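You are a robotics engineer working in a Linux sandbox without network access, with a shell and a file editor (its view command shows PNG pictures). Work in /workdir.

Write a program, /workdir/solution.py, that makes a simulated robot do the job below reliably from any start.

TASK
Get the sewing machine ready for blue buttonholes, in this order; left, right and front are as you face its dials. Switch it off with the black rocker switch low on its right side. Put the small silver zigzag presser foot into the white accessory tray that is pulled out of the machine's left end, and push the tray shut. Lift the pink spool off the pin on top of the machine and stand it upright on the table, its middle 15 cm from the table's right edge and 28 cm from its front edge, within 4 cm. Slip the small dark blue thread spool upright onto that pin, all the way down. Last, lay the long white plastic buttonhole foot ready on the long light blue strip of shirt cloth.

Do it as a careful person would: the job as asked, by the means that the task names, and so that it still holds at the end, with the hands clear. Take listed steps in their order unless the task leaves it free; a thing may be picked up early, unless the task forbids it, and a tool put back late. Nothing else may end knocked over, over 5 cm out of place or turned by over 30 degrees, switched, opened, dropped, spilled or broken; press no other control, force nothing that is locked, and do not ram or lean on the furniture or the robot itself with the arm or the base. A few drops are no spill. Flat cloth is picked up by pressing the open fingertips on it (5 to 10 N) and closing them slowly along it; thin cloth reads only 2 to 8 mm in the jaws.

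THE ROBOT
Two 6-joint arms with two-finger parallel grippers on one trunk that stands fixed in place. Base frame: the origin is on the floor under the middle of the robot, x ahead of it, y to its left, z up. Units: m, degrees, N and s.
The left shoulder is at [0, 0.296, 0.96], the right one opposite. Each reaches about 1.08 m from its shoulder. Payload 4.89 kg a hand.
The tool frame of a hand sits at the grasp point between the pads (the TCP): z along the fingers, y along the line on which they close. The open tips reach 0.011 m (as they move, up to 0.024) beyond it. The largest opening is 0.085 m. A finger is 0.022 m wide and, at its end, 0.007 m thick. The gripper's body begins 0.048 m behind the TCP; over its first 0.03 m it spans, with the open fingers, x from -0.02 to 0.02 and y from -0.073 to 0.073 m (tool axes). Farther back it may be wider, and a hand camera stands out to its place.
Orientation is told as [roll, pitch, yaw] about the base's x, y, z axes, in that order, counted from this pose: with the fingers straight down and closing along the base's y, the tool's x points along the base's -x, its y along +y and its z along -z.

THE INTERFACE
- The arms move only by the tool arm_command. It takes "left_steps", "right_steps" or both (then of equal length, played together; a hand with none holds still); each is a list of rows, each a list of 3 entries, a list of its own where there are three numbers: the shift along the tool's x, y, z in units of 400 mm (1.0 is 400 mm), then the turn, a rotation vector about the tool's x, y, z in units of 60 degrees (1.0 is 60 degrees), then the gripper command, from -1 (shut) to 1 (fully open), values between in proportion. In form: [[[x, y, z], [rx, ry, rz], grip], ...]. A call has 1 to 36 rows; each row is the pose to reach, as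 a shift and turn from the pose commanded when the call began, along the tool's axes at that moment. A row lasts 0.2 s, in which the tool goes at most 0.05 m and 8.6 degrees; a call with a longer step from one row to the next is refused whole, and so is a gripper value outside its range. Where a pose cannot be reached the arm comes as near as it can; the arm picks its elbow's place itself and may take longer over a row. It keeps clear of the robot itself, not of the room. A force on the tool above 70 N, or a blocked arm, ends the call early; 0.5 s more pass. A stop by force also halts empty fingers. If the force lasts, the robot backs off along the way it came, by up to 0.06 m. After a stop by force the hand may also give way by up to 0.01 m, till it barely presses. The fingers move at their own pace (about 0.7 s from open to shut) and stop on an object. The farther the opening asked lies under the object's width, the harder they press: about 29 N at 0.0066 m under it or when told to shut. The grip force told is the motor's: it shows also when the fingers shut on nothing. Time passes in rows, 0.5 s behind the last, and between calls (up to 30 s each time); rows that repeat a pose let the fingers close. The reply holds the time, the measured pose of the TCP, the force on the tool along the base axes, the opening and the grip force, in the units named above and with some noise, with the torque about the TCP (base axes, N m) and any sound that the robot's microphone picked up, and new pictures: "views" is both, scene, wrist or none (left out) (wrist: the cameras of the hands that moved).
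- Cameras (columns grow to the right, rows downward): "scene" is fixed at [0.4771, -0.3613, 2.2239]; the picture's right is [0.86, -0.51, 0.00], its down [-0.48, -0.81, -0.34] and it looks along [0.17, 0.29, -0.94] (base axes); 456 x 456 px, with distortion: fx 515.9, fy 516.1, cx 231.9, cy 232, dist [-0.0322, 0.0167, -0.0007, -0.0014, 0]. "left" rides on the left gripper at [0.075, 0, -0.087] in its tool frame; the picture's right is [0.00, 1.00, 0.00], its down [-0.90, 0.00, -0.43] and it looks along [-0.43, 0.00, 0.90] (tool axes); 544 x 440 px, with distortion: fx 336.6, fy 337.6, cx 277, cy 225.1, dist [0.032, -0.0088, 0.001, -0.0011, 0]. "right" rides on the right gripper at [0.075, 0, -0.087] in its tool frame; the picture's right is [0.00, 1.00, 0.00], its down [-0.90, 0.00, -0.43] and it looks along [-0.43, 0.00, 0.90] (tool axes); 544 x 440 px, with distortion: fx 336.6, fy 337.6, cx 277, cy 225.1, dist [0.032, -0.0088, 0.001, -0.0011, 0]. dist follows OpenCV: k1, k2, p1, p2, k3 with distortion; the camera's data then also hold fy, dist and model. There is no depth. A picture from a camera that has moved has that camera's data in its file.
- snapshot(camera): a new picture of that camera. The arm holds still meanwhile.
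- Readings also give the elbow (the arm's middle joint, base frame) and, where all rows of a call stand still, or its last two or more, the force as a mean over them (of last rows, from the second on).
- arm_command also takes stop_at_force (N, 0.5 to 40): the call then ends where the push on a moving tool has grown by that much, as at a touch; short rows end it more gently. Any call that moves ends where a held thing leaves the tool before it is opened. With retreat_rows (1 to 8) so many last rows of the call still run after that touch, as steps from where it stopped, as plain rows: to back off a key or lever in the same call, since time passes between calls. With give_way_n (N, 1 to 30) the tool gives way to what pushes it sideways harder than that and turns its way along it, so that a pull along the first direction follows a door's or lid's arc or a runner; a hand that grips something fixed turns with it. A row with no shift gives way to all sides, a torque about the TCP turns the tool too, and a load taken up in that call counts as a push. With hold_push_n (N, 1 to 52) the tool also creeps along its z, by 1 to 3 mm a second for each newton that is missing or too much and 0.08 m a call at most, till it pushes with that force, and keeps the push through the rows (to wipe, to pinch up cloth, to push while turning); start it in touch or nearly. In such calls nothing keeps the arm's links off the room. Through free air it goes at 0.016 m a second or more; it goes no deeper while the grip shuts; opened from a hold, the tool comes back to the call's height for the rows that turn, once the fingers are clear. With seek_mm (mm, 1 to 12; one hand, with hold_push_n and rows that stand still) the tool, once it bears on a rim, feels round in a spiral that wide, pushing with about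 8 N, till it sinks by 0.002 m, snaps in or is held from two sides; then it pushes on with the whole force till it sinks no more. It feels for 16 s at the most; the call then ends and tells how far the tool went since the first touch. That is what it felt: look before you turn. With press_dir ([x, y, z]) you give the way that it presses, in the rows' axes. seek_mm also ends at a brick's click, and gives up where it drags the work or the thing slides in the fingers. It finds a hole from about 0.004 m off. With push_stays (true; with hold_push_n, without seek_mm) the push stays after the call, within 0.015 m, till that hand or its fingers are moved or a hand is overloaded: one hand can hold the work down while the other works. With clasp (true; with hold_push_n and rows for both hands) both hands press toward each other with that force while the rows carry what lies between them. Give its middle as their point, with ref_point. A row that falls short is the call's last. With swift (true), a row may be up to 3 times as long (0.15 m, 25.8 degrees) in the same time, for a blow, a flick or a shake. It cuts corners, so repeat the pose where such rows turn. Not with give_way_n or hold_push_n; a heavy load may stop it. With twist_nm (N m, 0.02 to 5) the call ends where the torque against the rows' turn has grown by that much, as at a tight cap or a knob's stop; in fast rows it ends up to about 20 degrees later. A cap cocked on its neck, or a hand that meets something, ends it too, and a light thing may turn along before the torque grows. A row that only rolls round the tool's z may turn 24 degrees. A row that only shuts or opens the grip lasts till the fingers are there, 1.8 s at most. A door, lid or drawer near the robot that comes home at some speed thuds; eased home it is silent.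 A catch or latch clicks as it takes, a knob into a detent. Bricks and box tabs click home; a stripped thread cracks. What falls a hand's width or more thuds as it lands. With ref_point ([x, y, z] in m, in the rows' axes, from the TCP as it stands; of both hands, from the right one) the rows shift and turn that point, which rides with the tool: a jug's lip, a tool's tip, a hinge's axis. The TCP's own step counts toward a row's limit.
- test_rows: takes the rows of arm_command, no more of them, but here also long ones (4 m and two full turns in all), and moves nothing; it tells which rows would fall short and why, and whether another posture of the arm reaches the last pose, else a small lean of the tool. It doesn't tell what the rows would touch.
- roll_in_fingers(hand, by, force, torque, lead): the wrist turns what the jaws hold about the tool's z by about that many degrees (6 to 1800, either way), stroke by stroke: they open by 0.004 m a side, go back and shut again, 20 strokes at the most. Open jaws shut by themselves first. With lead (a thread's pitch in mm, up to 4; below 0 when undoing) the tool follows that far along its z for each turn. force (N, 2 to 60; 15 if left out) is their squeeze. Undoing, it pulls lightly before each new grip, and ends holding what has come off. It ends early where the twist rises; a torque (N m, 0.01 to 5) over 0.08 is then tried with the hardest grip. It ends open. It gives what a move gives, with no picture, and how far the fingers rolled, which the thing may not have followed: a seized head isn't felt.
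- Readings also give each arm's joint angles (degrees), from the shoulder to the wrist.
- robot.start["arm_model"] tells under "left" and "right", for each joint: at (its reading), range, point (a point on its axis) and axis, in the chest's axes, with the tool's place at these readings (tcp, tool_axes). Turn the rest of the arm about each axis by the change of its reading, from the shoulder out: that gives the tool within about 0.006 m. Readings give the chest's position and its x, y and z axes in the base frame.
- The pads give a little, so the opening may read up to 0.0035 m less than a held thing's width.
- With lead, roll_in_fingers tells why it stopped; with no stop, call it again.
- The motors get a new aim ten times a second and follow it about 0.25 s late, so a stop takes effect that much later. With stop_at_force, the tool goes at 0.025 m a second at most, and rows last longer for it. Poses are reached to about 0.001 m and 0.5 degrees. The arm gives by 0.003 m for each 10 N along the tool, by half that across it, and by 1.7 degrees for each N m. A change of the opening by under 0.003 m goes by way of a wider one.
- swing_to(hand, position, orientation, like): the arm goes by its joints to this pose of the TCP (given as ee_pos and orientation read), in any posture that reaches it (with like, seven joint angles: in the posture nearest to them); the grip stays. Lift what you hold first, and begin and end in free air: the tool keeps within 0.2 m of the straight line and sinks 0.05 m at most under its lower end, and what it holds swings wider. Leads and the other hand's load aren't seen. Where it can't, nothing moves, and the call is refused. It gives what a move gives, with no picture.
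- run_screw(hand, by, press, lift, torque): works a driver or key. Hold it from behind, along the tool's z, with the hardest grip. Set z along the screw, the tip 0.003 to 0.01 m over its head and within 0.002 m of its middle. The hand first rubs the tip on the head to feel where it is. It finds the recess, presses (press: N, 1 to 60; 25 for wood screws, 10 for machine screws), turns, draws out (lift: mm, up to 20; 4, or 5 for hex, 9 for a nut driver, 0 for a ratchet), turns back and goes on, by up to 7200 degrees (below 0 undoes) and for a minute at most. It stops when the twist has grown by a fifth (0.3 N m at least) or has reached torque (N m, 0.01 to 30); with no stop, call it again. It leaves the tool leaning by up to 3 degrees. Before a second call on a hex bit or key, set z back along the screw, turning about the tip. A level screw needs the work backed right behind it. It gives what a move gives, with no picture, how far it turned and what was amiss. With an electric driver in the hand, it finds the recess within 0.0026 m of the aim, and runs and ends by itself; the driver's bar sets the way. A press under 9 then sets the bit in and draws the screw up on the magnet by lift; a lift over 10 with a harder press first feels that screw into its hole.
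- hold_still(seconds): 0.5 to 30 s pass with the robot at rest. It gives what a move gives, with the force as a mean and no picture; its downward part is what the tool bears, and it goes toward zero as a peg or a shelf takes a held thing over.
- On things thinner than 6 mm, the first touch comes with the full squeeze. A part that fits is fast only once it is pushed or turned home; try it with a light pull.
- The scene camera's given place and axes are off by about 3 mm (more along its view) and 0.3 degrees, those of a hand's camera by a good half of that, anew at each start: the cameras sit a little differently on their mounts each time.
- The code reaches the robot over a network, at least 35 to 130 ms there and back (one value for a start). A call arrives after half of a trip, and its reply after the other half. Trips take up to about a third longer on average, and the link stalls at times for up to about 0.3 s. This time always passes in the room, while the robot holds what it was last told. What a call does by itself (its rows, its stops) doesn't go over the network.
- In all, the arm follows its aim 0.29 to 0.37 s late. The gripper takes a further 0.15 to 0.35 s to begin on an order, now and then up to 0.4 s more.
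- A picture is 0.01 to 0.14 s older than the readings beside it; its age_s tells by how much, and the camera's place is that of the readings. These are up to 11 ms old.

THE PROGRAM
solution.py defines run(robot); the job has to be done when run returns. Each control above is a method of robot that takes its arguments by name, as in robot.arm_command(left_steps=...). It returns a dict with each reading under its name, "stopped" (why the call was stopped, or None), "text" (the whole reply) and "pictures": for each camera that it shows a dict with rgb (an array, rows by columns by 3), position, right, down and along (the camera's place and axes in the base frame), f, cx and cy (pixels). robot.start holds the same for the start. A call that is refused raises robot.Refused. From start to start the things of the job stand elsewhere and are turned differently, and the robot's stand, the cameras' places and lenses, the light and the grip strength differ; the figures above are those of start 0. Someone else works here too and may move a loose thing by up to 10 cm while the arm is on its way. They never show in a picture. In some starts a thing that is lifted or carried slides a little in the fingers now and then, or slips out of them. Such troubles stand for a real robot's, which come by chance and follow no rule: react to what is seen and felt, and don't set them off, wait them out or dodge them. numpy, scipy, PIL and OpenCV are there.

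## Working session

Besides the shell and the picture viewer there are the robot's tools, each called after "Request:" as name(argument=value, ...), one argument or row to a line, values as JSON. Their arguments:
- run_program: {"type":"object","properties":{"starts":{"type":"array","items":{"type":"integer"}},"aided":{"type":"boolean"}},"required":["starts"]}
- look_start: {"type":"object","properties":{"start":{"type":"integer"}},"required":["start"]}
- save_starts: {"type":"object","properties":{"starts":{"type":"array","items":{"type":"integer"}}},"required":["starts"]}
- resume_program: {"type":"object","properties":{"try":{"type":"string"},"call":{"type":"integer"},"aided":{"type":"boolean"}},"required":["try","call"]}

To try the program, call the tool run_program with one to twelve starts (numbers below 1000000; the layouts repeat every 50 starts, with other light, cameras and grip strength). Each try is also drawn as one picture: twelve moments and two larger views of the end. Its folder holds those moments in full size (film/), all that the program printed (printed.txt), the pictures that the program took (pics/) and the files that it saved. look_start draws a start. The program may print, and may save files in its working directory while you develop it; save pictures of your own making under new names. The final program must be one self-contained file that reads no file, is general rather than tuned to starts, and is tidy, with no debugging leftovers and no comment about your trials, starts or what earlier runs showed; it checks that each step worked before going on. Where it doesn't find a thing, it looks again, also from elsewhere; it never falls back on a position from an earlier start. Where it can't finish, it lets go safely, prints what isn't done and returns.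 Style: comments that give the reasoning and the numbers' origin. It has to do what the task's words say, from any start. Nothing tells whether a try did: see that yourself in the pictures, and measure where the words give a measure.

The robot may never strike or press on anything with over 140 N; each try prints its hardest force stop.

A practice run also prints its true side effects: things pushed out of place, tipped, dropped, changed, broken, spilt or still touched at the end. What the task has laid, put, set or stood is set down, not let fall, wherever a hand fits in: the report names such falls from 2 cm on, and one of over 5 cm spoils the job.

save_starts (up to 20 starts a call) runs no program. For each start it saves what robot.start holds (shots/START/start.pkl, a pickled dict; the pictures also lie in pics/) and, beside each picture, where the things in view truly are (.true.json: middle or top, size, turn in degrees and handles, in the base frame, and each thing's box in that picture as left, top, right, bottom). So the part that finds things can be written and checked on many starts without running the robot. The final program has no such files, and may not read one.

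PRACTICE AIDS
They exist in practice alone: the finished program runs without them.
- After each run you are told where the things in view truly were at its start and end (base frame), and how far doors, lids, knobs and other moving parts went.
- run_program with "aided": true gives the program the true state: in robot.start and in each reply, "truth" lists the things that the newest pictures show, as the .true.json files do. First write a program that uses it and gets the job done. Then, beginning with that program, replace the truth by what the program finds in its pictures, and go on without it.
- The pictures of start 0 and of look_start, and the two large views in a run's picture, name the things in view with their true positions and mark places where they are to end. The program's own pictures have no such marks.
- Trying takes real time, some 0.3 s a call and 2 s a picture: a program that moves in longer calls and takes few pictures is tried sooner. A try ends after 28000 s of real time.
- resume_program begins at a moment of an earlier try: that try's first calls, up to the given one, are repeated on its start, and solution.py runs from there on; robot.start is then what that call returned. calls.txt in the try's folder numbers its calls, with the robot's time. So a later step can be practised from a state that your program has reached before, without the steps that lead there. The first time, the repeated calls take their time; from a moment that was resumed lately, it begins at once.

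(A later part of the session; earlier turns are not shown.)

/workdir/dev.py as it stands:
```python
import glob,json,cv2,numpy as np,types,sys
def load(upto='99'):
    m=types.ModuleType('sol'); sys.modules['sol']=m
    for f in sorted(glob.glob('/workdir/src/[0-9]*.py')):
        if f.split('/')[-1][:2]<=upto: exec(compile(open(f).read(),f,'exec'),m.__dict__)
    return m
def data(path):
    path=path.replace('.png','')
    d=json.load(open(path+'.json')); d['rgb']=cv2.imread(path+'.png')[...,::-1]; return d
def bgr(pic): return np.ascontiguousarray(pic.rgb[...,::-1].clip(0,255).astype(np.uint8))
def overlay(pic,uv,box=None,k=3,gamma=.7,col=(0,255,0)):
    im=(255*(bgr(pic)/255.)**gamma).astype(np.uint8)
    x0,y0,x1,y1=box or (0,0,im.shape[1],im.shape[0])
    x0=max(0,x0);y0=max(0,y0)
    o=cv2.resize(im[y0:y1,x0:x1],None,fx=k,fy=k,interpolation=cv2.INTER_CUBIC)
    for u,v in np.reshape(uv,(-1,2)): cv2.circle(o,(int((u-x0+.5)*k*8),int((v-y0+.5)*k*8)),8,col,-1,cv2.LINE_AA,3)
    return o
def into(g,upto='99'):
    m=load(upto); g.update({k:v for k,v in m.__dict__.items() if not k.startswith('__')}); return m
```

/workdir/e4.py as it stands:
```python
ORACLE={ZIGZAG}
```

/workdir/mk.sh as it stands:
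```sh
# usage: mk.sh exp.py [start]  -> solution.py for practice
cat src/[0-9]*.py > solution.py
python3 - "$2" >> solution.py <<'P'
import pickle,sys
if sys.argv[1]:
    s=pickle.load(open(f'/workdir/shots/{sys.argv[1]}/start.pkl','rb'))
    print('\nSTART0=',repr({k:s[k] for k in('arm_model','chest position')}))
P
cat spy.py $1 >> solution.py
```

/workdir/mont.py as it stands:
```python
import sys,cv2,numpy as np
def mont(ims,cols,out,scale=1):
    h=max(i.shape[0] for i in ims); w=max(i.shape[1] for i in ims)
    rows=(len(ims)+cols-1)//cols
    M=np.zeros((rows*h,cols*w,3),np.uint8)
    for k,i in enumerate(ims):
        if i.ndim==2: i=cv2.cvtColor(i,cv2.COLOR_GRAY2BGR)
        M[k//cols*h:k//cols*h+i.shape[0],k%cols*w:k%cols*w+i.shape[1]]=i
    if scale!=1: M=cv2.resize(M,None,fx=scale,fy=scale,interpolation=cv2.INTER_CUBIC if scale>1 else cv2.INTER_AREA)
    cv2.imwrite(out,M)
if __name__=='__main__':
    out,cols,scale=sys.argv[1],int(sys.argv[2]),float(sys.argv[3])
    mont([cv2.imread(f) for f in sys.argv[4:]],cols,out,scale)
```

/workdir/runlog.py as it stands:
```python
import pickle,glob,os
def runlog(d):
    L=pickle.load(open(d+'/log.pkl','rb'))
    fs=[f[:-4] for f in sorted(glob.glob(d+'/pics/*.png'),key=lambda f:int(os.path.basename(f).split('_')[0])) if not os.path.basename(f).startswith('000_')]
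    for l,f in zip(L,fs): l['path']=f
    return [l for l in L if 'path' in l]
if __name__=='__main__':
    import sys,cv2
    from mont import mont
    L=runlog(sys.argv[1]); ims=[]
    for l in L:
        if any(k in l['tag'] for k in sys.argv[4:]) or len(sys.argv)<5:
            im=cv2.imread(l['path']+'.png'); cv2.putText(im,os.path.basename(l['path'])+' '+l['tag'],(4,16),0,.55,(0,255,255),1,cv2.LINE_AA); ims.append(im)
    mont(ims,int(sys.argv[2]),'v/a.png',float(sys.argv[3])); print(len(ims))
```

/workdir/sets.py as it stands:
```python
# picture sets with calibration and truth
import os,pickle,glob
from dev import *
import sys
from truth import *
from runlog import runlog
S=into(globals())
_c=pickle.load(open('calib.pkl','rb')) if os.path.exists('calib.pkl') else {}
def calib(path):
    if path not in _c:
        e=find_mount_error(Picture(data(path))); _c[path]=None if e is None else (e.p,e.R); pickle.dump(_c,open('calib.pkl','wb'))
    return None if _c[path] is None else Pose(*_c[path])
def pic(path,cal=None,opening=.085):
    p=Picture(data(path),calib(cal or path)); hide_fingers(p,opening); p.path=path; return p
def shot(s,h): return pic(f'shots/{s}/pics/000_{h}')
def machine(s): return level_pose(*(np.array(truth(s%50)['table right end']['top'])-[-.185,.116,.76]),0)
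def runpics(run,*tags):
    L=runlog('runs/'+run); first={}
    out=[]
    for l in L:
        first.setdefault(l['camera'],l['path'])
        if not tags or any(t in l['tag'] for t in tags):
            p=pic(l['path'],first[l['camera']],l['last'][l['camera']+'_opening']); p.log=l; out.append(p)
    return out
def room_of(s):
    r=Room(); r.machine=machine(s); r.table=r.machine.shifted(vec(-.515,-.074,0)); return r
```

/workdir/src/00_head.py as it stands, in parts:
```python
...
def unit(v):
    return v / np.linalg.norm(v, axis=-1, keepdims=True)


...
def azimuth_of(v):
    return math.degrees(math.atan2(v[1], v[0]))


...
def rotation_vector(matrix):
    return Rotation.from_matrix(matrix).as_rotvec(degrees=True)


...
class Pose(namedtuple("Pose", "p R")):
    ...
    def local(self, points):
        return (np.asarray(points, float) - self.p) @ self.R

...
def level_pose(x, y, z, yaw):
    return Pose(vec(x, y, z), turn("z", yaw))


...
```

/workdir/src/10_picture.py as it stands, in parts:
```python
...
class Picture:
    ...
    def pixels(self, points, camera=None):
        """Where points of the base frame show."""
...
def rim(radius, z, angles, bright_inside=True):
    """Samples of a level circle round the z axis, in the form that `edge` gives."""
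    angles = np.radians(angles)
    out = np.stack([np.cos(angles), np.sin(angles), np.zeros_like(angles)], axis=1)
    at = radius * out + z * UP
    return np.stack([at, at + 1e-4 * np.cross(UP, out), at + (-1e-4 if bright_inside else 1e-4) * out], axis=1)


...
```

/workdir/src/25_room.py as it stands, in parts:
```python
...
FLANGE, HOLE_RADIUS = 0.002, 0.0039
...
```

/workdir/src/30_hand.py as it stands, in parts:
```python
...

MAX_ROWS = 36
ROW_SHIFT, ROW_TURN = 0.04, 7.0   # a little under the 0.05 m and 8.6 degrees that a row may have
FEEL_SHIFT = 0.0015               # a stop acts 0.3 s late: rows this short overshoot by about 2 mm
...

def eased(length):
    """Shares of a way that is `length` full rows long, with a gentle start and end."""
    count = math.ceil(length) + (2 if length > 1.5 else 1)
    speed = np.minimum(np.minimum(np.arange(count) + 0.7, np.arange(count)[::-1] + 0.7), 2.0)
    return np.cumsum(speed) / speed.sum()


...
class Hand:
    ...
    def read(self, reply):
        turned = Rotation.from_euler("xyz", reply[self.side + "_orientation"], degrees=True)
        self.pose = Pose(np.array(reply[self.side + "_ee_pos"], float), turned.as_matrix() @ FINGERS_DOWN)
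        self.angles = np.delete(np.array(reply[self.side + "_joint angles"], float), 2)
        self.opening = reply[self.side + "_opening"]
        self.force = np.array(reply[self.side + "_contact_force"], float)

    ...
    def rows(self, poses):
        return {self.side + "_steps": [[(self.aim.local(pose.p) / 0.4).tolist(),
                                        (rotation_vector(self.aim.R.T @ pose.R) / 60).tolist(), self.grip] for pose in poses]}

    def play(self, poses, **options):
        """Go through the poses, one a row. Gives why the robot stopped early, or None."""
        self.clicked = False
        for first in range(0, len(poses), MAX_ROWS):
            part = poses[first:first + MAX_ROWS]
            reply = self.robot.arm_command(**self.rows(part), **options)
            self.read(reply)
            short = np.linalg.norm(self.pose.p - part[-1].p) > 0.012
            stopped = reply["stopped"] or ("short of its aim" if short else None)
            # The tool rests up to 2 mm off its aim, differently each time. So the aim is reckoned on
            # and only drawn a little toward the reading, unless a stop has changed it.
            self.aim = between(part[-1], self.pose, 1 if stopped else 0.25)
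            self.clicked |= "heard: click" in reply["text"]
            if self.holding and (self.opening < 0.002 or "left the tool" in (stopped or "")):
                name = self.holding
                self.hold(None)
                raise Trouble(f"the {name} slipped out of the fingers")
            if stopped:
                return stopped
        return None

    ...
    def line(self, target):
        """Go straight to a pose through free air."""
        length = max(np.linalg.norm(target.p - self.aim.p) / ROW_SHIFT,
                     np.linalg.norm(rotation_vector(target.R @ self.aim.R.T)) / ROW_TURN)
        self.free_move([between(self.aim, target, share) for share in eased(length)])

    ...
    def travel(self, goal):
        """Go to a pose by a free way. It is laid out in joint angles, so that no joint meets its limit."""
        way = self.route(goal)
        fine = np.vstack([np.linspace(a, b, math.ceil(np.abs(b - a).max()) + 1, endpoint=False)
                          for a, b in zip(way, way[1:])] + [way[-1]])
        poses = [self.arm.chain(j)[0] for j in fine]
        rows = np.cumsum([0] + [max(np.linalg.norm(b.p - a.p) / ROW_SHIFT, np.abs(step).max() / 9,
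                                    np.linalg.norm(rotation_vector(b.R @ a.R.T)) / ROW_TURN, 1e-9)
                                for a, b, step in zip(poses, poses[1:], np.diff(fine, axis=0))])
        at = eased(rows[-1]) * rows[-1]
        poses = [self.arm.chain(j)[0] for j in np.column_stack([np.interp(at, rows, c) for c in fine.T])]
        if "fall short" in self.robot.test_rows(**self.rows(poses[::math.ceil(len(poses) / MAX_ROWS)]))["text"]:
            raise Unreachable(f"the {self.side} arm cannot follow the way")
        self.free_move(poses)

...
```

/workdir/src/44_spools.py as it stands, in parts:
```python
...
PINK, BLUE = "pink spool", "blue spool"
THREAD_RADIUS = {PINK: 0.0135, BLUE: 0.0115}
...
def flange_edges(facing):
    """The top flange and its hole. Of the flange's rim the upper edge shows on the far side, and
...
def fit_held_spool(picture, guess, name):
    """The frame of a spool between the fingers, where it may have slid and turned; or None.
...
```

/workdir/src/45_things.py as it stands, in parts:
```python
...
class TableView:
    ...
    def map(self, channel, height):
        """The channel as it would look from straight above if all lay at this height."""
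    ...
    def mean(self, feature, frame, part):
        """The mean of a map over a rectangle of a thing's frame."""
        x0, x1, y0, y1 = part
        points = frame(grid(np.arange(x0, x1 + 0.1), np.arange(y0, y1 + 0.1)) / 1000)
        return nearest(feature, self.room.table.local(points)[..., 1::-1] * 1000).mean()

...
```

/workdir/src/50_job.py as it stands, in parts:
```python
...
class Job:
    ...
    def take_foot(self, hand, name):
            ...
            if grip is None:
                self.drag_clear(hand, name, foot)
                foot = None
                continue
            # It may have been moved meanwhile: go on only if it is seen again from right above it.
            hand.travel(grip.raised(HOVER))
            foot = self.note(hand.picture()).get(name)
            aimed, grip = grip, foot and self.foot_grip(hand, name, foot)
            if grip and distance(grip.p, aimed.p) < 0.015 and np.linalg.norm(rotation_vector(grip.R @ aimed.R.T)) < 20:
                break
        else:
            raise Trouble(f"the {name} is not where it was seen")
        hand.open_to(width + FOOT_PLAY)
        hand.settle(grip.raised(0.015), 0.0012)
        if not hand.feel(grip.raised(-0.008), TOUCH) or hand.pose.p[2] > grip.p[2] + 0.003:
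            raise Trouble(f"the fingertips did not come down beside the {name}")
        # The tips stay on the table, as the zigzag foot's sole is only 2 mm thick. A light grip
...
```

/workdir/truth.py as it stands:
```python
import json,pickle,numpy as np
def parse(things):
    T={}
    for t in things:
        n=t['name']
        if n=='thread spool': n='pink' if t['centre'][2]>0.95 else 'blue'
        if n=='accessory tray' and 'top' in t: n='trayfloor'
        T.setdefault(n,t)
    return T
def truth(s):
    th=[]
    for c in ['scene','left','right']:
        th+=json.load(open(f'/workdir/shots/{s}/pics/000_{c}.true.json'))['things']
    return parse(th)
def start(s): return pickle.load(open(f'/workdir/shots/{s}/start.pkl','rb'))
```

```bash
cd /workdir && python3 - <<'E'
p='src/30_hand.py'; s=open(p).read()
s=s.replace('''        return {self.side + "_steps": [[(self.aim.local(pose.p) / 0.4).tolist(),
                                        (rotation_vector(self.aim.R.T @ pose.R) / 60).tolist(), self.grip] for pose in poses]}
''','''        rows, last = [], np.zeros(3)
        for pose in poses:
            turned = rotation_vector(self.aim.R.T @ pose.R)
            # Past half a turn the rotation vector has to grow on, not jump to the opposite way round.
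            last = turned - 360 * unit(turned) if np.linalg.norm(turned - last) > 180 else turned
            rows.append([(self.aim.local(pose.p) / 0.4).tolist(), (last / 60).tolist(), self.grip])
        return {self.side + "_steps": rows}
''')
s=s.replace('''        for first in range(0, len(poses), MAX_ROWS):
            part = poses[first:first + MAX_ROWS]
''','''        while poses:
            count = min([MAX_ROWS] + [k + 1 for k, pose in enumerate(poses) if angle_between(self.aim, pose) > MAX_TURN])
            part, poses = poses[:count], poses[count:]
''')
s=s.replace('''MAX_ROWS = 36
''','''MAX_ROWS, MAX_TURN = 36, 140      # for one call; the turn stays well under a half one
''')
s=s.replace('''def eased(''','''def angle_between(a, b):
    return np.linalg.norm(rotation_vector(b.R @ a.R.T))


def eased(''')
s=s.replace('''        length = max(np.linalg.norm(target.p - self.aim.p) / ROW_SHIFT,
                     np.linalg.norm(rotation_vector(target.R @ self.aim.R.T)) / ROW_TURN)
''','''        length = max(np.linalg.norm(target.p - self.aim.p) / ROW_SHIFT, angle_between(self.aim, target) / ROW_TURN)
''')
s=s.replace('''np.abs(step).max() / 9,
                                    np.linalg.norm(rotation_vector(b.R @ a.R.T)) / ROW_TURN, 1e-9)''','''angle_between(a, b) / ROW_TURN,
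                                    np.abs(step).max() / 9, 1e-9)''')
open(p,'w').write(s)
p='src/50_job.py'; s=open(p).read()
s=s.replace("np.linalg.norm(rotation_vector(grip.R @ aimed.R.T)) < 20","angle_between(grip, aimed) < 20")
open(p,'w').write(s)
p='spy.py'; s=open(p).read()
s=s.replace("LOG=[]\n","""LOG=[]
_print=print
def print(*a):
    t=' '.join(map(str,a))
    with open('spy.txt','a') as f: f.write(t+'\\n')
    if not t.startswith(' '): _print(t[:200])
""")
open(p,'w').write(s)
E
bash mk.sh e4.py; ls runs/013_start38
```

```text
calls.txt
film
film.png
log.pkl
pics
printed.txt
solution.py
```

Request:
run_program(
  starts=[38],
  aided=true,
)

```text
start 38: the program ran to its end; ended at 672 s after 321 calls; force stops 0; side effects: none; picture: runs/014_start38/film.png
truly, at the start (base frame, m): power switch middle [0.724, 0.101, 0.818], turned to 12.0 degrees (shut -12.0, open 12.0); zigzag presser foot middle [0.521, 0.4, 0.763], turned 67.0 degrees; accessory tray middle [0.721, 0.504, 0.812], slid to 0.1 (shut 0.0, open 0.1); thread spool middle [0.77, 0.174, 1.081], turned -59.0 degrees; table right end top [0.585, 0.29, 0.76], turned -90.0 degrees; thread spool middle [0.553, 0.197, 0.787], turned 178.0 degrees; spool pin top [0.77, 0.174, 1.054], turned -90.0 degrees; white buttonhole foot middle [0.543, 0.332, 0.764], turned -59.0 degrees; shirt placket strip middle [0.332, 0.315, 0.761]; thread take-up lever middle [0.702, 0.348, 1.025], turned to 0.0 degrees (shut 0.0, open 48.0); thread tension dial middle [0.684, 0.313, 1.008], turned to -0.0 degrees (shut -50.0, open 50.0); reverse key middle [0.687, 0.375, 0.972], slid to -0.0 (shut 0.0, open 0.003); start and stop key middle [0.687, 0.375, 0.946], slid to -0.0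 (shut 0.0, open 0.003); winder spindle middle [0.726, 0.144, 1.06], turned to -0.0 degrees (shut 0.0, open 360.0); stitch dial middle [0.681, 0.154, 1.0], turned to -60.0 degrees (shut -100.0, open 100.0); bobbin winder middle [0.726, 0.151, 1.056], slid to 0.0 (shut 0.0, open 0.01)
truly, at the end (base frame, m): power switch middle [0.724, 0.101, 0.818], turned to -12.0 degrees (shut -12.0, open 12.0); accessory tray top [0.729, 0.362, 0.782], turned -90.0 degrees; accessory tray middle [0.721, 0.404, 0.812], slid to 0.0 (shut 0.0, open 0.1); thread spool middle [0.536, 0.257, 0.787], turned -99.0 degrees; table right end top [0.585, 0.29, 0.76], turned -90.0 degrees; thread spool middle [0.769, 0.175, 1.081], turned 130.0 degrees; spool pin top [0.77, 0.174, 1.054], turned -90.0 degrees; white buttonhole foot middle [0.55, 0.334, 0.764], turned -57.0 degrees; shirt placket strip middle [0.332, 0.315, 0.761]; thread tension dial middle [0.684, 0.313, 1.008], turned to -0.0 degrees (shut -50.0, open 50.0); reverse key middle [0.687, 0.375, 0.972], slid to -0.0 (shut 0.0, open 0.003); start and stop key middle [0.687, 0.375, 0.946], slid to -0.0 (shut 0.0, open 0.003); stitch dial middle [0.681, 0.154, 1.0], turned to -60.0 degrees (shut -100.0, open 100.0); bobbin winder middle [0.726, 0.151, 1.056], slid to 0.0 (shut 0.0, open 0.01); winder spindle middle [0.726, 0.144, 1.06], turned to 0.0 degrees (shut 0.0, open 360.0)
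truly, parts that move: power switch turns from -12 (shut) to 12 (open) degrees: 12 at the start, -12 to 12 on the way, -12 at the end; accessory tray slides from 0 (shut) to 100 (open) mm: 100 at the start, -0 to 100 on the way, 0 at the end; thread take-up lever turns from 0 (shut) to 48 (open) degrees: 0 at the start, 0 to 0 on the way, 0 at the end; thread tension dial turns from -50 (shut) to 50 (open) degrees: -0 at the start, -0 to -0 on the way, -0 at the end; reverse key slides from 0 (shut) to 3 (open) mm: -0 at the start, -0 to -0 on the way, -0 at the end; start and stop key slides from 0 (shut) to 3 (open) mm: -0 at the start, -0 to -0 on the way, -0 at the end; winder spindle turns from 0 (shut) to 360 (open) degrees: -0 at the start, -0 to -0 on the way, 0 at the end; stitch dial turns from -100 (shut) to 100 (open) degrees: -60 at the start, -60 to -60 on the way, -60 at the end
Trouble: the strip of cloth is out of reach.
Trouble: the strip of cloth is out of reach.
Trouble: the strip of cloth is out of reach.
Trouble: the strip of cloth is out of reach.
Trouble: the strip of cloth is out of reach.
Stopped: the strip of cloth is out of reach. Not done: laying the buttonhole foot on the strip.
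```

```bash
cd /workdir && grep -v snapshot runs/014_start38/spy.txt | cut -c1-170 | sed -n '25,175p' | awk 'NR<=150' | sed 's/  */ /g' | grep -v "^ [0-9]* [0-9.]* [lr] 1 " | head -120
```

```text
 32 75.9 l 15 [0.7676, 0.5275, 0.931] [0.2, 19.9, 29.8] F [0.1, -0.6, -0.2] w 0.0853 look_at_tray
 = find_tray [0.0012, 0.0971] 0.3s
 35 80.7 l 10 [0.5487, 0.4145, 0.9536] [0.2, 19.8, 29.8] F [0.8, -0.2, -0.1] w 0.0853 find
 = note blue [0.553 0.197] err [0. 0.5] | butt [0.543 0.331] err [ 0.5 -1.1] -1 | clot -? | zigz -? 4.6s
 38 89.5 l 11 [0.5255, 0.3977, 0.8553] [-0.2, 0.0, -23.0] F [-0.5, 0.3, -0.3] w 0.0853 take_foot
 = note blue -? | butt [0.543 0.331] err [ 0.5 -1.1] -1 | clot -? | zigz -? 4.2s
 41 96.8 l 3 [0.5239, 0.3976, 0.7985] [-0.2, 0.1, -22.9] F [-0.5, -0.3, 0.3] w 0.0305 take_foot
 42 97.9 l 2 [0.5258, 0.3987, 0.798] [0.3, -0.1, -22.9] F [-0.1, 0.4, -0.4] w 0.0305 take_foot
 43 100.8 l 15 stop=2.5 [0.5263, 0.3977, 0.7835] [0.3, -0.1, -22.9] F [-0.2, 0.5, 1.0] w 0.0305 TOUCH take_foot
 46 104.6 l 4 [0.5246, 0.3996, 0.8529] [0.2, 0.0, -22.9] F [0.4, -0.5, 0.7] w 0.0158 stow_zigzag_foot
 48 111.9 l 19 [0.7362, 0.4732, 0.892] [0.0, 0.2, 0.2] F [0.2, 0.2, 0.3] w 0.0158 stow_zigzag_foot
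 49 113.0 l 2 [0.7358, 0.4745, 0.8898] [-0.1, 0.2, 0.2] F [-0.6, -0.2, -0.2] w 0.0158 stow_zigzag_foot
 50 114.0 l 2 [0.734, 0.4764, 0.8886] [-0.3, -0.3, 0.2] F [-0.6, 0.3, -0.5] w 0.0158 stow_zigzag_foot
 51 121.3 l 36 stop=3 [0.7349, 0.4762, 0.8264] [0.0, 0.2, 0.1] F [-0.8, -1.4, 0.5] w 0.0158 TOUCH stow_zigzag_foot
 52 122.4 l 2 [0.7347, 0.4765, 0.8275] [-0.1, 0.2, 0.2] F [-1.0, 0.0, -0.6] w 0.0158 stow_zigzag_foot
 54 125.2 l 4 [0.7329, 0.4758, 0.8885] [0.0, -0.1, 0.2] F [1.2, -0.9, 0.4] w 0.022 stow_zigzag_foot
 56 128.0 l 8 [0.7673, 0.5264, 0.9288] [-0.2, 19.9, 29.7] F [-0.4, -0.1, 0.0] w 0.022 stow_zigzag_foot
 = bin_change 0.0008979999999999999 0.0s
 61 138.1 l 22 [0.7349, 0.6082, 0.8796] [0.1, -44.9, -79.8] F [-0.1, -0.2, 0.1] w 0.0 shut_tray
 62 139.6 l 4 [0.7377, 0.6084, 0.82] [0.0, -44.9, -79.8] F [0.3, 1.3, -0.1] w 0.0 shut_tray
 63 146.9 l 33 stop=15 [0.7373, 0.4812, 0.8197] [0.3, -44.6, -79.8] F [2.9, 7.9, -2.2] w 0.0 heard: click shut_tray
 ! MOVED zigzag presser foot [([0.73, 0.475, 0.796], 0)] -> [0.73, 0.373, 0.796] 0
 64 148.2 l 3 [0.7361, 0.5311, 0.8186] [0.1, -44.9, -79.8] F [0.4, -1.1, -0.3] w 0.0 shut_tray
 67 157.6 l 24 [0.7381, 0.5128, 0.9175] [-12.2, 20.9, 60.1] F [0.9, -0.4, -0.4] w 0.0852 look_at_tray
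 68 159.3 l 5 [0.74, 0.5107, 0.9289] [0.0, 20.2, 89.8] F [1.0, 0.6, 0.1] w 0.0852 look_at_tray
 = find_tray [0.0009, -0.0035] 0.3s
 71 165.8 l 16 [0.4186, 0.4088, 1.2202] [0.1, -0.2, -0.3] F [-0.3, -0.5, -0.4] w 0.0852 pin_grip
 73 172.2 r 22 [0.753, 0.1498, 1.1725] [0.3, 52.0, -119.7] F [-1.2, 0.3, -0.2] w 0.0854 spool_on_pin
 76 175.0 r 2 [0.7661, 0.1674, 1.1415] [0.4, 52.0, -119.6] F [0.0, -0.3, 0.4] w 0.0463 grip_spool
 77 177.7 r 10 stop=2.5 [0.7654, 0.1683, 1.0965] [-0.4, 52.1, -120.2] F [-0.5, -0.8, -0.8] w 0.0463 grip_spool
 79 179.0 r 2 [0.7666, 0.1686, 1.0964] [-0.4, 52.1, -120.2] F [0.9, -0.2, -1.0] w 0.0463 grip_spool
 81 183.8 r 14 stop=10 [0.7658, 0.1685, 1.1642] [-0.4, 52.1, -120.2] F [0.3, -0.2, -0.3] w 0.0289 stand_pink_spool
 83 193.5 r 26 [0.6503, 0.1924, 1.1358] [21.6, -41.8, 11.9] F [0.2, -0.8, 0.4] w 0.0289 stand_spool
 84 198.4 r 21 [0.5633, 0.2477, 1.0202] [-39.7, 32.7, 147.1] F [-0.6, 0.4, 0.4] w 0.0289 stand_spool
 85 201.1 r 10 [0.5299, 0.2551, 0.8728] [-0.1, 52.2, -160.0] F [-0.5, -0.7, -0.5] w 0.0289 stand_spool
 = fit_held_spool P[0.5359, 0.2576, 0.8305] yaw -39.7 lean [0.3, 0.2] 0.9s
 87 203.4 r 3 [0.5292, 0.2558, 0.8153] [0.0, 52.8, -159.9] F [0.4, 0.1, 0.3] w 0.0289 stand_spool
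 88 206.2 r 17 stop=2.5 [0.5301, 0.2547, 0.8019] [0.1, 52.7, -159.9] F [0.8, 0.2, 0.6] w 0.0289 TOUCH stand_spool
 90 209.4 r 5 [0.5076, 0.247, 0.8807] [0.1, 52.7, -159.9] F [-0.6, -0.6, 0.6] w 0.0462 stand_spool
 = note blue -? | butt [0.544 0.331] err [ 1.5 -1.1] -1 | clot -? | pink [0.537 0.257] err [1.1 0.5] 4.8s
 94 226.8 r 27 [0.6236, 0.2297, 1.1121] [-26.8, -39.4, 75.1] F [-0.4, 0.5, -0.7] w 0.0852 spool_on_pin
 95 231.7 r 21 [0.7257, 0.1762, 1.1544] [42.3, 27.4, -61.7] F [0.1, -0.3, -0.4] w 0.0852 spool_on_pin
 96 234.0 r 8 [0.7561, 0.1486, 1.1733] [-0.1, 52.0, -120.1] F [-0.9, 0.7, 0.3] w 0.0852 spool_on_pin
 = find_pin None 0.2s
 98 235.6 r 2 [0.7662, 0.1686, 1.1567] [0.0, 52.0, -120.0] F [-0.4, -0.7, 1.0] w 0.0852 spool_on_pin
 = find_pin None 0.3s
 100 237.5 r 3 [0.7425, 0.1276, 1.1936] [0.0, 52.1, -120.0] F [-0.4, -0.1, 0.0] w 0.0852 spool_on_pin
 = find_pin [0.7702, 0.1747, 1.114] 0.2s
 103 245.4 r 24 [0.5203, 0.1985, 0.9599] [0.1, -10.0, 0.1] F [-0.2, 0.0, 0.2] w 0.0852 find
 = note blue [0.553 0.197] err [0.2 0.3] | butt [0.543 0.331] err [ 0.5 -1.1] 0 | clot -? | pink [0.536 0.258] err [0.4 0.6] 4.3s
 106 255.2 r 16 [0.5637, 0.1672, 0.8808] [-0.4, 52.2, -70.1] F [0.2, 0.2, 0.3] w 0.0852 take_spool
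 = note blue [0.553 0.198] err [-0. 0.9] | butt [0.542 0.332] err [-0.5 -0.1] -1 | clot [0.333 0.316] err [1.5 1.1] | pink [0.536 0.258] err [0.1 1.1] 4.1s
 109 262.2 r 3 [0.5557, 0.1901, 0.8475] [-0.4, 52.1, -70.4] F [-0.1, -0.5, 0.1] w 0.0464 grip_spool
 110 264.9 r 10 stop=2.5 [0.5555, 0.1904, 0.8039] [-0.3, 52.1, -70.4] F [0.0, 0.5, -0.8] w 0.0464 grip_spool
 112 266.1 r 2 [0.5559, 0.1903, 0.8027] [0.2, 51.7, -70.0] F [0.0, -0.5, -0.6] w 0.0464 grip_spool
 114 268.9 r 4 [0.5552, 0.1888, 0.8721] [0.2, 51.7, -70.0] F [-0.3, -0.4, 0.5] w 0.0289 take_spool
 116 274.3 r 17 [0.7676, 0.1696, 1.1642] [-0.2, 52.1, -119.9] F [0.2, 0.9, -0.5] w 0.0289 mount_blue_spool
 = fit_held_spool P[0.7709, 0.1759, 1.1207] yaw -49.5 lean [0.8, 1.1] 1.0s
 118 276.5 r 2 [0.7667, 0.1668, 1.1611] [-0.1, 53.5, -119.8] F [0.7, -0.3, -1.3] w 0.0289 slip_on
 119 277.6 r 2 [0.7659, 0.1674, 1.163] [0.0, 53.5, -119.8] F [-0.2, 0.4, 0.3] w 0.0289 slip_on
 120 278.6 r 2 [0.7657, 0.1672, 1.1618] [-0.1, 53.5, -119.8] F [-0.4, -0.2, 0.3] w 0.0289 slip_on
 121 279.7 r 2 [0.7668, 0.1669, 1.1628] [-0.1, 53.5, -119.8] F [-0.8, -0.5, -0.5] w 0.0289 slip_on
 122 280.8 r 2 [0.7668, 0.1669, 1.1616] [-0.1, 53.5, -119.8] F [-0.4, -0.6, -0.2] w 0.0289 slip_on
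 = fit_held_spool P[0.7707, 0.174, 1.1182] yaw -49.5 lean [0.0, 0.0] 0.5s
 124 282.4 r 2 [0.7658, 0.1673, 1.1614] [-0.1, 53.5, -119.8] F [-0.5, 0.3, 0.8] w 0.0289 slip_on
 125 283.5 r 2 [0.7661, 0.1675, 1.1625] [-0.1, 53.5, -119.8] F [0.0, -0.3, -0.2] w 0.0289 slip_on
 = fit_held_spool P[0.7696, 0.1744, 1.1191] yaw -49.5 lean [-0.0, 0.0] 0.9s
 127 285.6 r 2 [0.7672, 0.1676, 1.1634] [0.0, 53.5, -119.8] F [0.0, 0.0, -0.4] w 0.0289 slip_on
 128 286.7 r 2 [0.7663, 0.1684, 1.1636] [-0.1, 53.5, -119.8] F [0.1, -0.5, 0.0] w 0.0289 slip_on
 129 287.8 r 2 [0.7673, 0.1677, 1.1617] [-0.1, 53.5, -119.8] F [-0.3, 0.4, -0.3] w 0.0289 slip_on
 130 288.8 r 2 [0.7662, 0.1682, 1.1618] [-0.1, 53.5, -119.8] F [-0.2, -0.7, 0.3] w 0.0289 slip_on
 131 289.9 r 2 [0.7673, 0.1677, 1.1627] [0.0, 53.5, -119.8] F [-0.1, -0.5, 0.2] w 0.0289 slip_on
 132 292.3 r 18 stop=2.5 [0.7665, 0.1682, 1.1555] [-0.1, 53.5, -119.8] F [-0.9, -0.7, -0.7] w 0.0289 TOUCH slip_on
 133 293.4 r 2 [0.7657, 0.1677, 1.1633] [-0.1, 54.0, -119.8] F [0.3, 0.2, 0.6] w 0.0289 slip_on
 = fit_held_spool P[0.7698, 0.1752, 1.1201] yaw -49.5 lean [-0.3, -0.3] 1.0s
 135 295.5 r 2 [0.766, 0.1665, 1.162] [0.0, 54.0, -119.8] F [-0.4, -0.1, 0.0] w 0.0289 slip_on
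 136 296.6 r 2 [0.7661, 0.1664, 1.1632] [-0.1, 53.5, -119.8] F [-0.1, 0.2, -0.5] w 0.0289 slip_on
 137 297.7 r 2 [0.7662, 0.1685, 1.1614] [-0.1, 53.5, -119.8] F [-0.4, -0.2, -0.4] w 0.0289 slip_on
 138 298.8 r 2 [0.7669, 0.1682, 1.1632] [-0.9, 53.5, -120.5] F [-0.2, 0.5, 0.0] w 0.0289 slip_on
 139 299.8 r 2 [0.7664, 0.1673, 1.1631] [0.0, 53.5, -119.3] F [-0.3, -0.8, -1.3] w 0.0289 slip_on
 = fit_held_spool P[0.7706, 0.1745, 1.1197] yaw -49.1 lean [-0.1, 0.1] 0.8s
 141 301.8 r 2 [0.7668, 0.1663, 1.1611] [-0.1, 53.5, -119.3] F [0.4, -0.3, 0.1] w 0.0289 slip_on
 142 302.9 r 2 [0.7653, 0.1673, 1.1627] [-0.1, 53.5, -119.3] F [0.6, -0.2, -0.1] w 0.0289 slip_on
 143 304.1 r 2 [0.7657, 0.1672, 1.1623] [0.0, 53.9, -119.3] F [-0.2, 0.9, -1.1] w 0.0289 slip_on
 144 306.4 r 17 stop=2.5 [0.7669, 0.1679, 1.1564] [-0.3, 53.9, -119.5] F [0.2, 0.1, 0.9] w 0.0289 TOUCH slip_on
 145 307.5 r 2 [0.7652, 0.1677, 1.1629] [-0.3, 53.4, -119.5] F [-1.0, -0.2, -0.2] w 0.0289 slip_on
 = fit_held_spool P[0.7689, 0.1747, 1.1198] yaw -49.1 lean [0.2, 0.1] 0.9s
 147 309.6 r 2 [0.7667, 0.1679, 1.1618] [-0.4, 53.4, -119.6] F [0.1, 0.6, -0.2] w 0.0289 slip_on
 148 310.7 r 2 [0.7685, 0.1667, 1.1621] [-0.4, 53.4, -119.6] F [0.6, 0.2, 0.3] w 0.0289 slip_on
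 149 311.8 r 2 [0.7675, 0.1673, 1.1625] [0.4, 53.8, -118.9] F [-0.4, 0.1, 0.1] w 0.0289 slip_on
 = fit_held_spool P[0.7716, 0.1746, 1.1193] yaw -49.0 lean [-0.3, -0.0] 0.9s
 151 313.8 r 2 [0.7675, 0.1672, 1.1623] [0.3, 53.7, -119.0] F [-0.1, -0.1, 0.3] w 0.0289 slip_on
 152 316.2 r 18 stop=2.5 [0.7671, 0.1682, 1.1567] [0.3, 53.8, -119.0] F [0.1, -0.4, 1.4] w 0.0289 TOUCH slip_on
 153 317.3 r 2 [0.7669, 0.1664, 1.1617] [-0.6, 53.3, -119.7] F [-0.1, 0.2, -0.4] w 0.0289 slip_on
 = fit_held_spool P[0.7707, 0.1733, 1.1183] yaw -49.0 lean [0.4, 0.2] 0.6s
 155 319.1 r 2 [0.766, 0.1683, 1.1627] [-0.6, 53.3, -119.7] F [0.2, 0.4, -0.9] w 0.0289 slip_on
 156 320.2 r 2 [0.7658, 0.1682, 1.1626] [-0.6, 53.8, -119.7] F [0.4, -0.9, -0.5] w 0.0289 slip_on
 157 321.3 r 2 [0.7664, 0.1692, 1.1627] [0.3, 53.7, -119.0] F [0.1, -0.4, 0.2] w 0.0289 slip_on
 158 322.4 r 2 [0.7663, 0.1694, 1.1619] [-0.5, 53.4, -119.6] F [0.7, -0.9, 0.4] w 0.0289 slip_on
 159 323.4 r 2 [0.7663, 0.1695, 1.1622] [-0.3, 53.4, -119.5] F [0.4, -0.6, -0.2] w 0.0289 slip_on
 = fit_held_spool P[0.7702, 0.1765, 1.119] yaw -49.1 lean [0.2, 0.1] 0.7s
 161 325.3 r 2 [0.7663, 0.1695, 1.1622] [-0.3, 53.4, -119.5] F [-0.6, 0.4, 0.1] w 0.0289 slip_on
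 162 326.4 r 2 [0.7662, 0.1694, 1.1621] [-0.3, 53.9, -119.5] F [0.7, 0.5, -0.2] w 0.0289 slip_on
 163 327.5 r 2 [0.7664, 0.1672, 1.1623] [0.4, 53.5, -118.9] F [-0.6, 1.0, -0.4] w 0.0289 slip_on
 164 328.6 r 2 [0.7663, 0.1691, 1.1629] [-0.5, 53.6, -119.6] F [0.2, -0.2, 0.1] w 0.0289 slip_on
 165 329.7 r 2 [0.7662, 0.169, 1.1615] [-0.5, 53.6, -119.6] F [-0.2, 0.1, 0.4] w 0.0289 slip_on
 166 332.1 r 17 stop=2.5 [0.7655, 0.1682, 1.1565] [-0.5, 53.6, -119.6] F [0.0, 0.2, 1.2] w 0.0289 TOUCH slip_on
 167 333.2 r 2 [0.7668, 0.168, 1.1615] [0.4, 53.6, -118.9] F [0.5, -0.3, 0.4] w 0.0289 slip_on
 = fit_held_spool P[0.7708, 0.1751, 1.1181] yaw -49.0 lean [-0.2, 0.2] 0.4s
 169 334.8 r 2 [0.7661, 0.1673, 1.1626] [0.3, 53.6, -118.9] F [0.4, 0.7, -1.2] w 0.0289 slip_on
 170 335.9 r 2 [0.7654, 0.168, 1.1615] [0.3, 53.6, -118.9] F [-0.5, -0.4, -0.8] w 0.0289 slip_on
 171 337.1 r 2 [0.7648, 0.1669, 1.1624] [-0.4, 54.0, -120.0] F [-0.8, 0.0, 0.2] w 0.0289 slip_on
 172 338.2 r 2 [0.7644, 0.1677, 1.162] [0.3, 53.5, -118.9] F [-0.5, -0.2, -0.6] w 0.0289 slip_on
 173 339.3 r 2 [0.766, 0.1677, 1.163] [0.3, 53.5, -118.9] F [0.1, -0.7, 0.5] w 0.0289 slip_on
 = fit_held_spool P[0.7697, 0.1747, 1.1198] yaw -48.9 lean [-0.1, 0.2] 0.9s
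 175 341.4 r 2 [0.7648, 0.1673, 1.1636] [0.3, 53.5, -118.9] F [0.4, -0.3, 0.1] w 0.0289 slip_on
 176 342.5 r 2 [0.7654, 0.1685, 1.1626] [-0.5, 53.6, -119.6] F [0.7, -0.7, 0.3] w 0.0289 slip_on
 177 343.6 r 2 [0.7655, 0.167, 1.1613] [0.2, 53.9, -119.0] F [0.1, 0.0, 0.6] w 0.0289 slip_on
 178 344.7 r 2 [0.7656, 0.1672, 1.1618] [0.1, 53.9, -119.1] F [0.0, 0.8, -0.8] w 0.0289 slip_on
 179 345.8 r 2 [0.7649, 0.1676, 1.1632] [0.1, 53.4, -119.1] F [-0.4, 0.6, 0.0] w 0.0289 slip_on
```

```bash
cd /workdir && sed 's/  */ /g' runs/014_start38/spy.txt | grep -v snapshot | cut -c1-170 | awk '$1>=179 && $1<=235 || 0' | grep -v "^ =" | grep "stop=\|Trouble" | head -20; python3 - <<'E'
from sets import *
L=runlog('runs/014_start38')
for l in L:
    if 'slip_on' in l['tag']:
        t=[t for t in l['truth'] if t['name']=='thread spool' and t['centre'][2]>1][0]
        print(l['n'],t['centre'],t.get('tilt'),t.get('size'),l['last']['right_ee_pos'])
print([t for t in l['truth'] if 'pin' in t['name']])
E
```

```text
 182 352.0 r 17 stop=2.5 [0.7651, 0.1679, 1.1464] [0.1, 53.8, -119.1] F [0.1, -0.4, -0.6] w 0.0289 slip_on
 183 358.2 r 28 stop=4 [0.7649, 0.1677, 1.0974] [0.1, 53.9, -119.1] F [-0.1, 0.3, 1.4] w 0.0289 TOUCH slip_on
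 206 405.2 l 16 stop=2.5 [0.5345, 0.3244, 0.7831] [0.0, 0.0, 31.0] F [1.1, 0.4, 1.1] w 0.0345 TOUCH take_foot
 213 421.0 l 36 stop=2.5 [0.5345, 0.3236, 0.8009] [0.0, 0.0, 31.5] F [-0.3, -0.1, -0.2] w 0.021 lay_foot
 214 424.2 l 17 stop=2.5 [0.5345, 0.3238, 0.7841] [0.0, 0.0, 31.5] F [-0.2, -0.7, 1.0] w 0.021 TOUCH lay_foot
 232 464.3 l 16 stop=2.5 [0.5331, 0.324, 0.7831] [0.0, 0.2, 31.4] F [-0.8, 0.1, 1.1] w 0.0348 TOUCH take_foot
117 [0.771, 0.176, 1.148] 0 [0.029, 0.029, 0.054] [0.7676, 0.1696, 1.1642]
123 [0.77, 0.174, 1.146] 2 [0.029, 0.029, 0.054] [0.7668, 0.1669, 1.1616]
126 [0.77, 0.174, 1.147] 2 [0.029, 0.029, 0.054] [0.7661, 0.1675, 1.1625]
134 [0.769, 0.174, 1.148] 2 [0.029, 0.029, 0.054] [0.7657, 0.1677, 1.1633]
140 [0.77, 0.174, 1.148] 2 [0.029, 0.029, 0.054] [0.7664, 0.1673, 1.1631]
146 [0.769, 0.174, 1.147] 2 [0.029, 0.029, 0.054] [0.7652, 0.1677, 1.1629]
150 [0.771, 0.174, 1.147] 2 [0.029, 0.029, 0.054] [0.7675, 0.1673, 1.1625]
154 [0.771, 0.173, 1.146] 2 [0.029, 0.029, 0.054] [0.7669, 0.1664, 1.1617]
160 [0.77, 0.176, 1.147] 2 [0.029, 0.029, 0.054] [0.7663, 0.1695, 1.1622]
168 [0.771, 0.175, 1.146] 2 [0.029, 0.029, 0.054] [0.7668, 0.168, 1.1615]
174 [0.77, 0.174, 1.148] 2 [0.029, 0.029, 0.054] [0.766, 0.1677, 1.163]
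180 [0.769, 0.174, 1.148] 2 [0.029, 0.029, 0.054] [0.7649, 0.1676, 1.1632]
[{'name': 'spool pin', 'top': [0.77, 0.174, 1.054], 'size': [0.034, 0.034], 'yaw': -90.0}]
```

```bash
cd /workdir && python3 runlog.py runs/014_start38 3 1 spool_on_pin
```

```text
5
```

View /workdir/v/a.png

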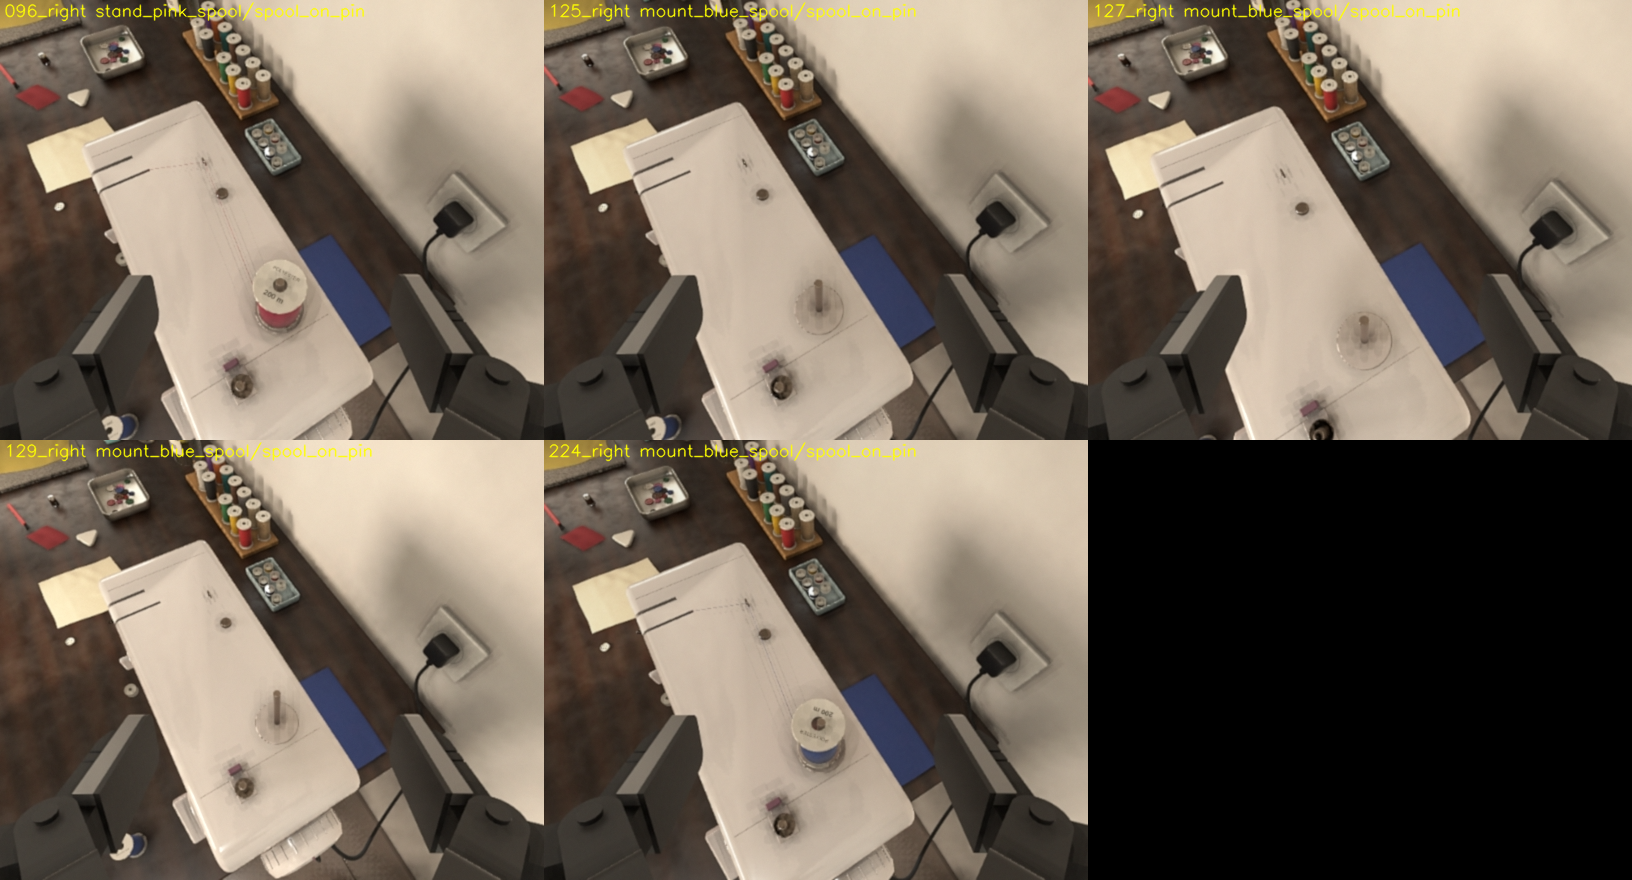

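```bash
cd /workdir && cat > t11.py <<'E'
from sets import *
from mont import mont
ims=[]
for run,tags in (('014_start38',('measure_held',)),('010_start1',('measure_held',))):
  for p in runpics(run,*tags)[:3]:
    name=PINK if 'pink' in p.log['tag'] else BLUE
    ee=np.array(p.log['last']['right_ee_pos'])
    t=min([t for t in p.log['truth'] if t['name']=='thread spool'],key=lambda t:np.linalg.norm(t['centre']-ee))
    g=level_pose(*(np.array(t['centre'])-[0,0,.027]),0)
    f=fit_held_spool(p,g,name); fa=azimuth_of(f.local(p.camera.p))
    print(run,name,t['centre'],t['tilt'],f([0,0,.027]).round(4),np.degrees(f.R[:2,2]).round(1))
    uv=np.vstack([p.pixels(f(flange_edges(fa)))[:,0],p.pixels(f(rim(THREAD_RADIUS[name],FLANGE,fa+np.linspace(-55,55,12))))[:,0],p.pixels(f(rim(.015,.001,fa+np.linspace(-55,55,6))))[:,0]])
    c=uv.mean(0).astype(int); ims.append(overlay(p,uv,(c[0]-70,c[1]-70,c[0]+70,c[1]+80),4,.8))
mont(ims,3,'v/a.png',1)
E
python3 t11.py
```

```text
014_start38 pink spool [0.536, 0.257, 0.858] 0 [0.5361 0.2577 0.8575] [0.3 0.2]
014_start38 blue spool [0.771, 0.176, 1.148] 0 [0.7713 0.1764 1.1477] [0.8 1.1]
014_start38 blue spool [0.77, 0.174, 1.146] 2 [0.7707 0.174  1.1452] [0. 0.]
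010_start1 pink spool [0.46, 0.052, 0.859] 1 [0.4601 0.053  0.8591] [0.1 0.2]
010_start1 blue spool [0.869, -0.027, 1.149] 0 [ 0.8684 -0.0267  1.1499] [0.3 0.6]
010_start1 blue spool [0.87, -0.025, 1.145] 1 [ 0.8697 -0.0251  1.145 ] [-0.2 -0.3]
```

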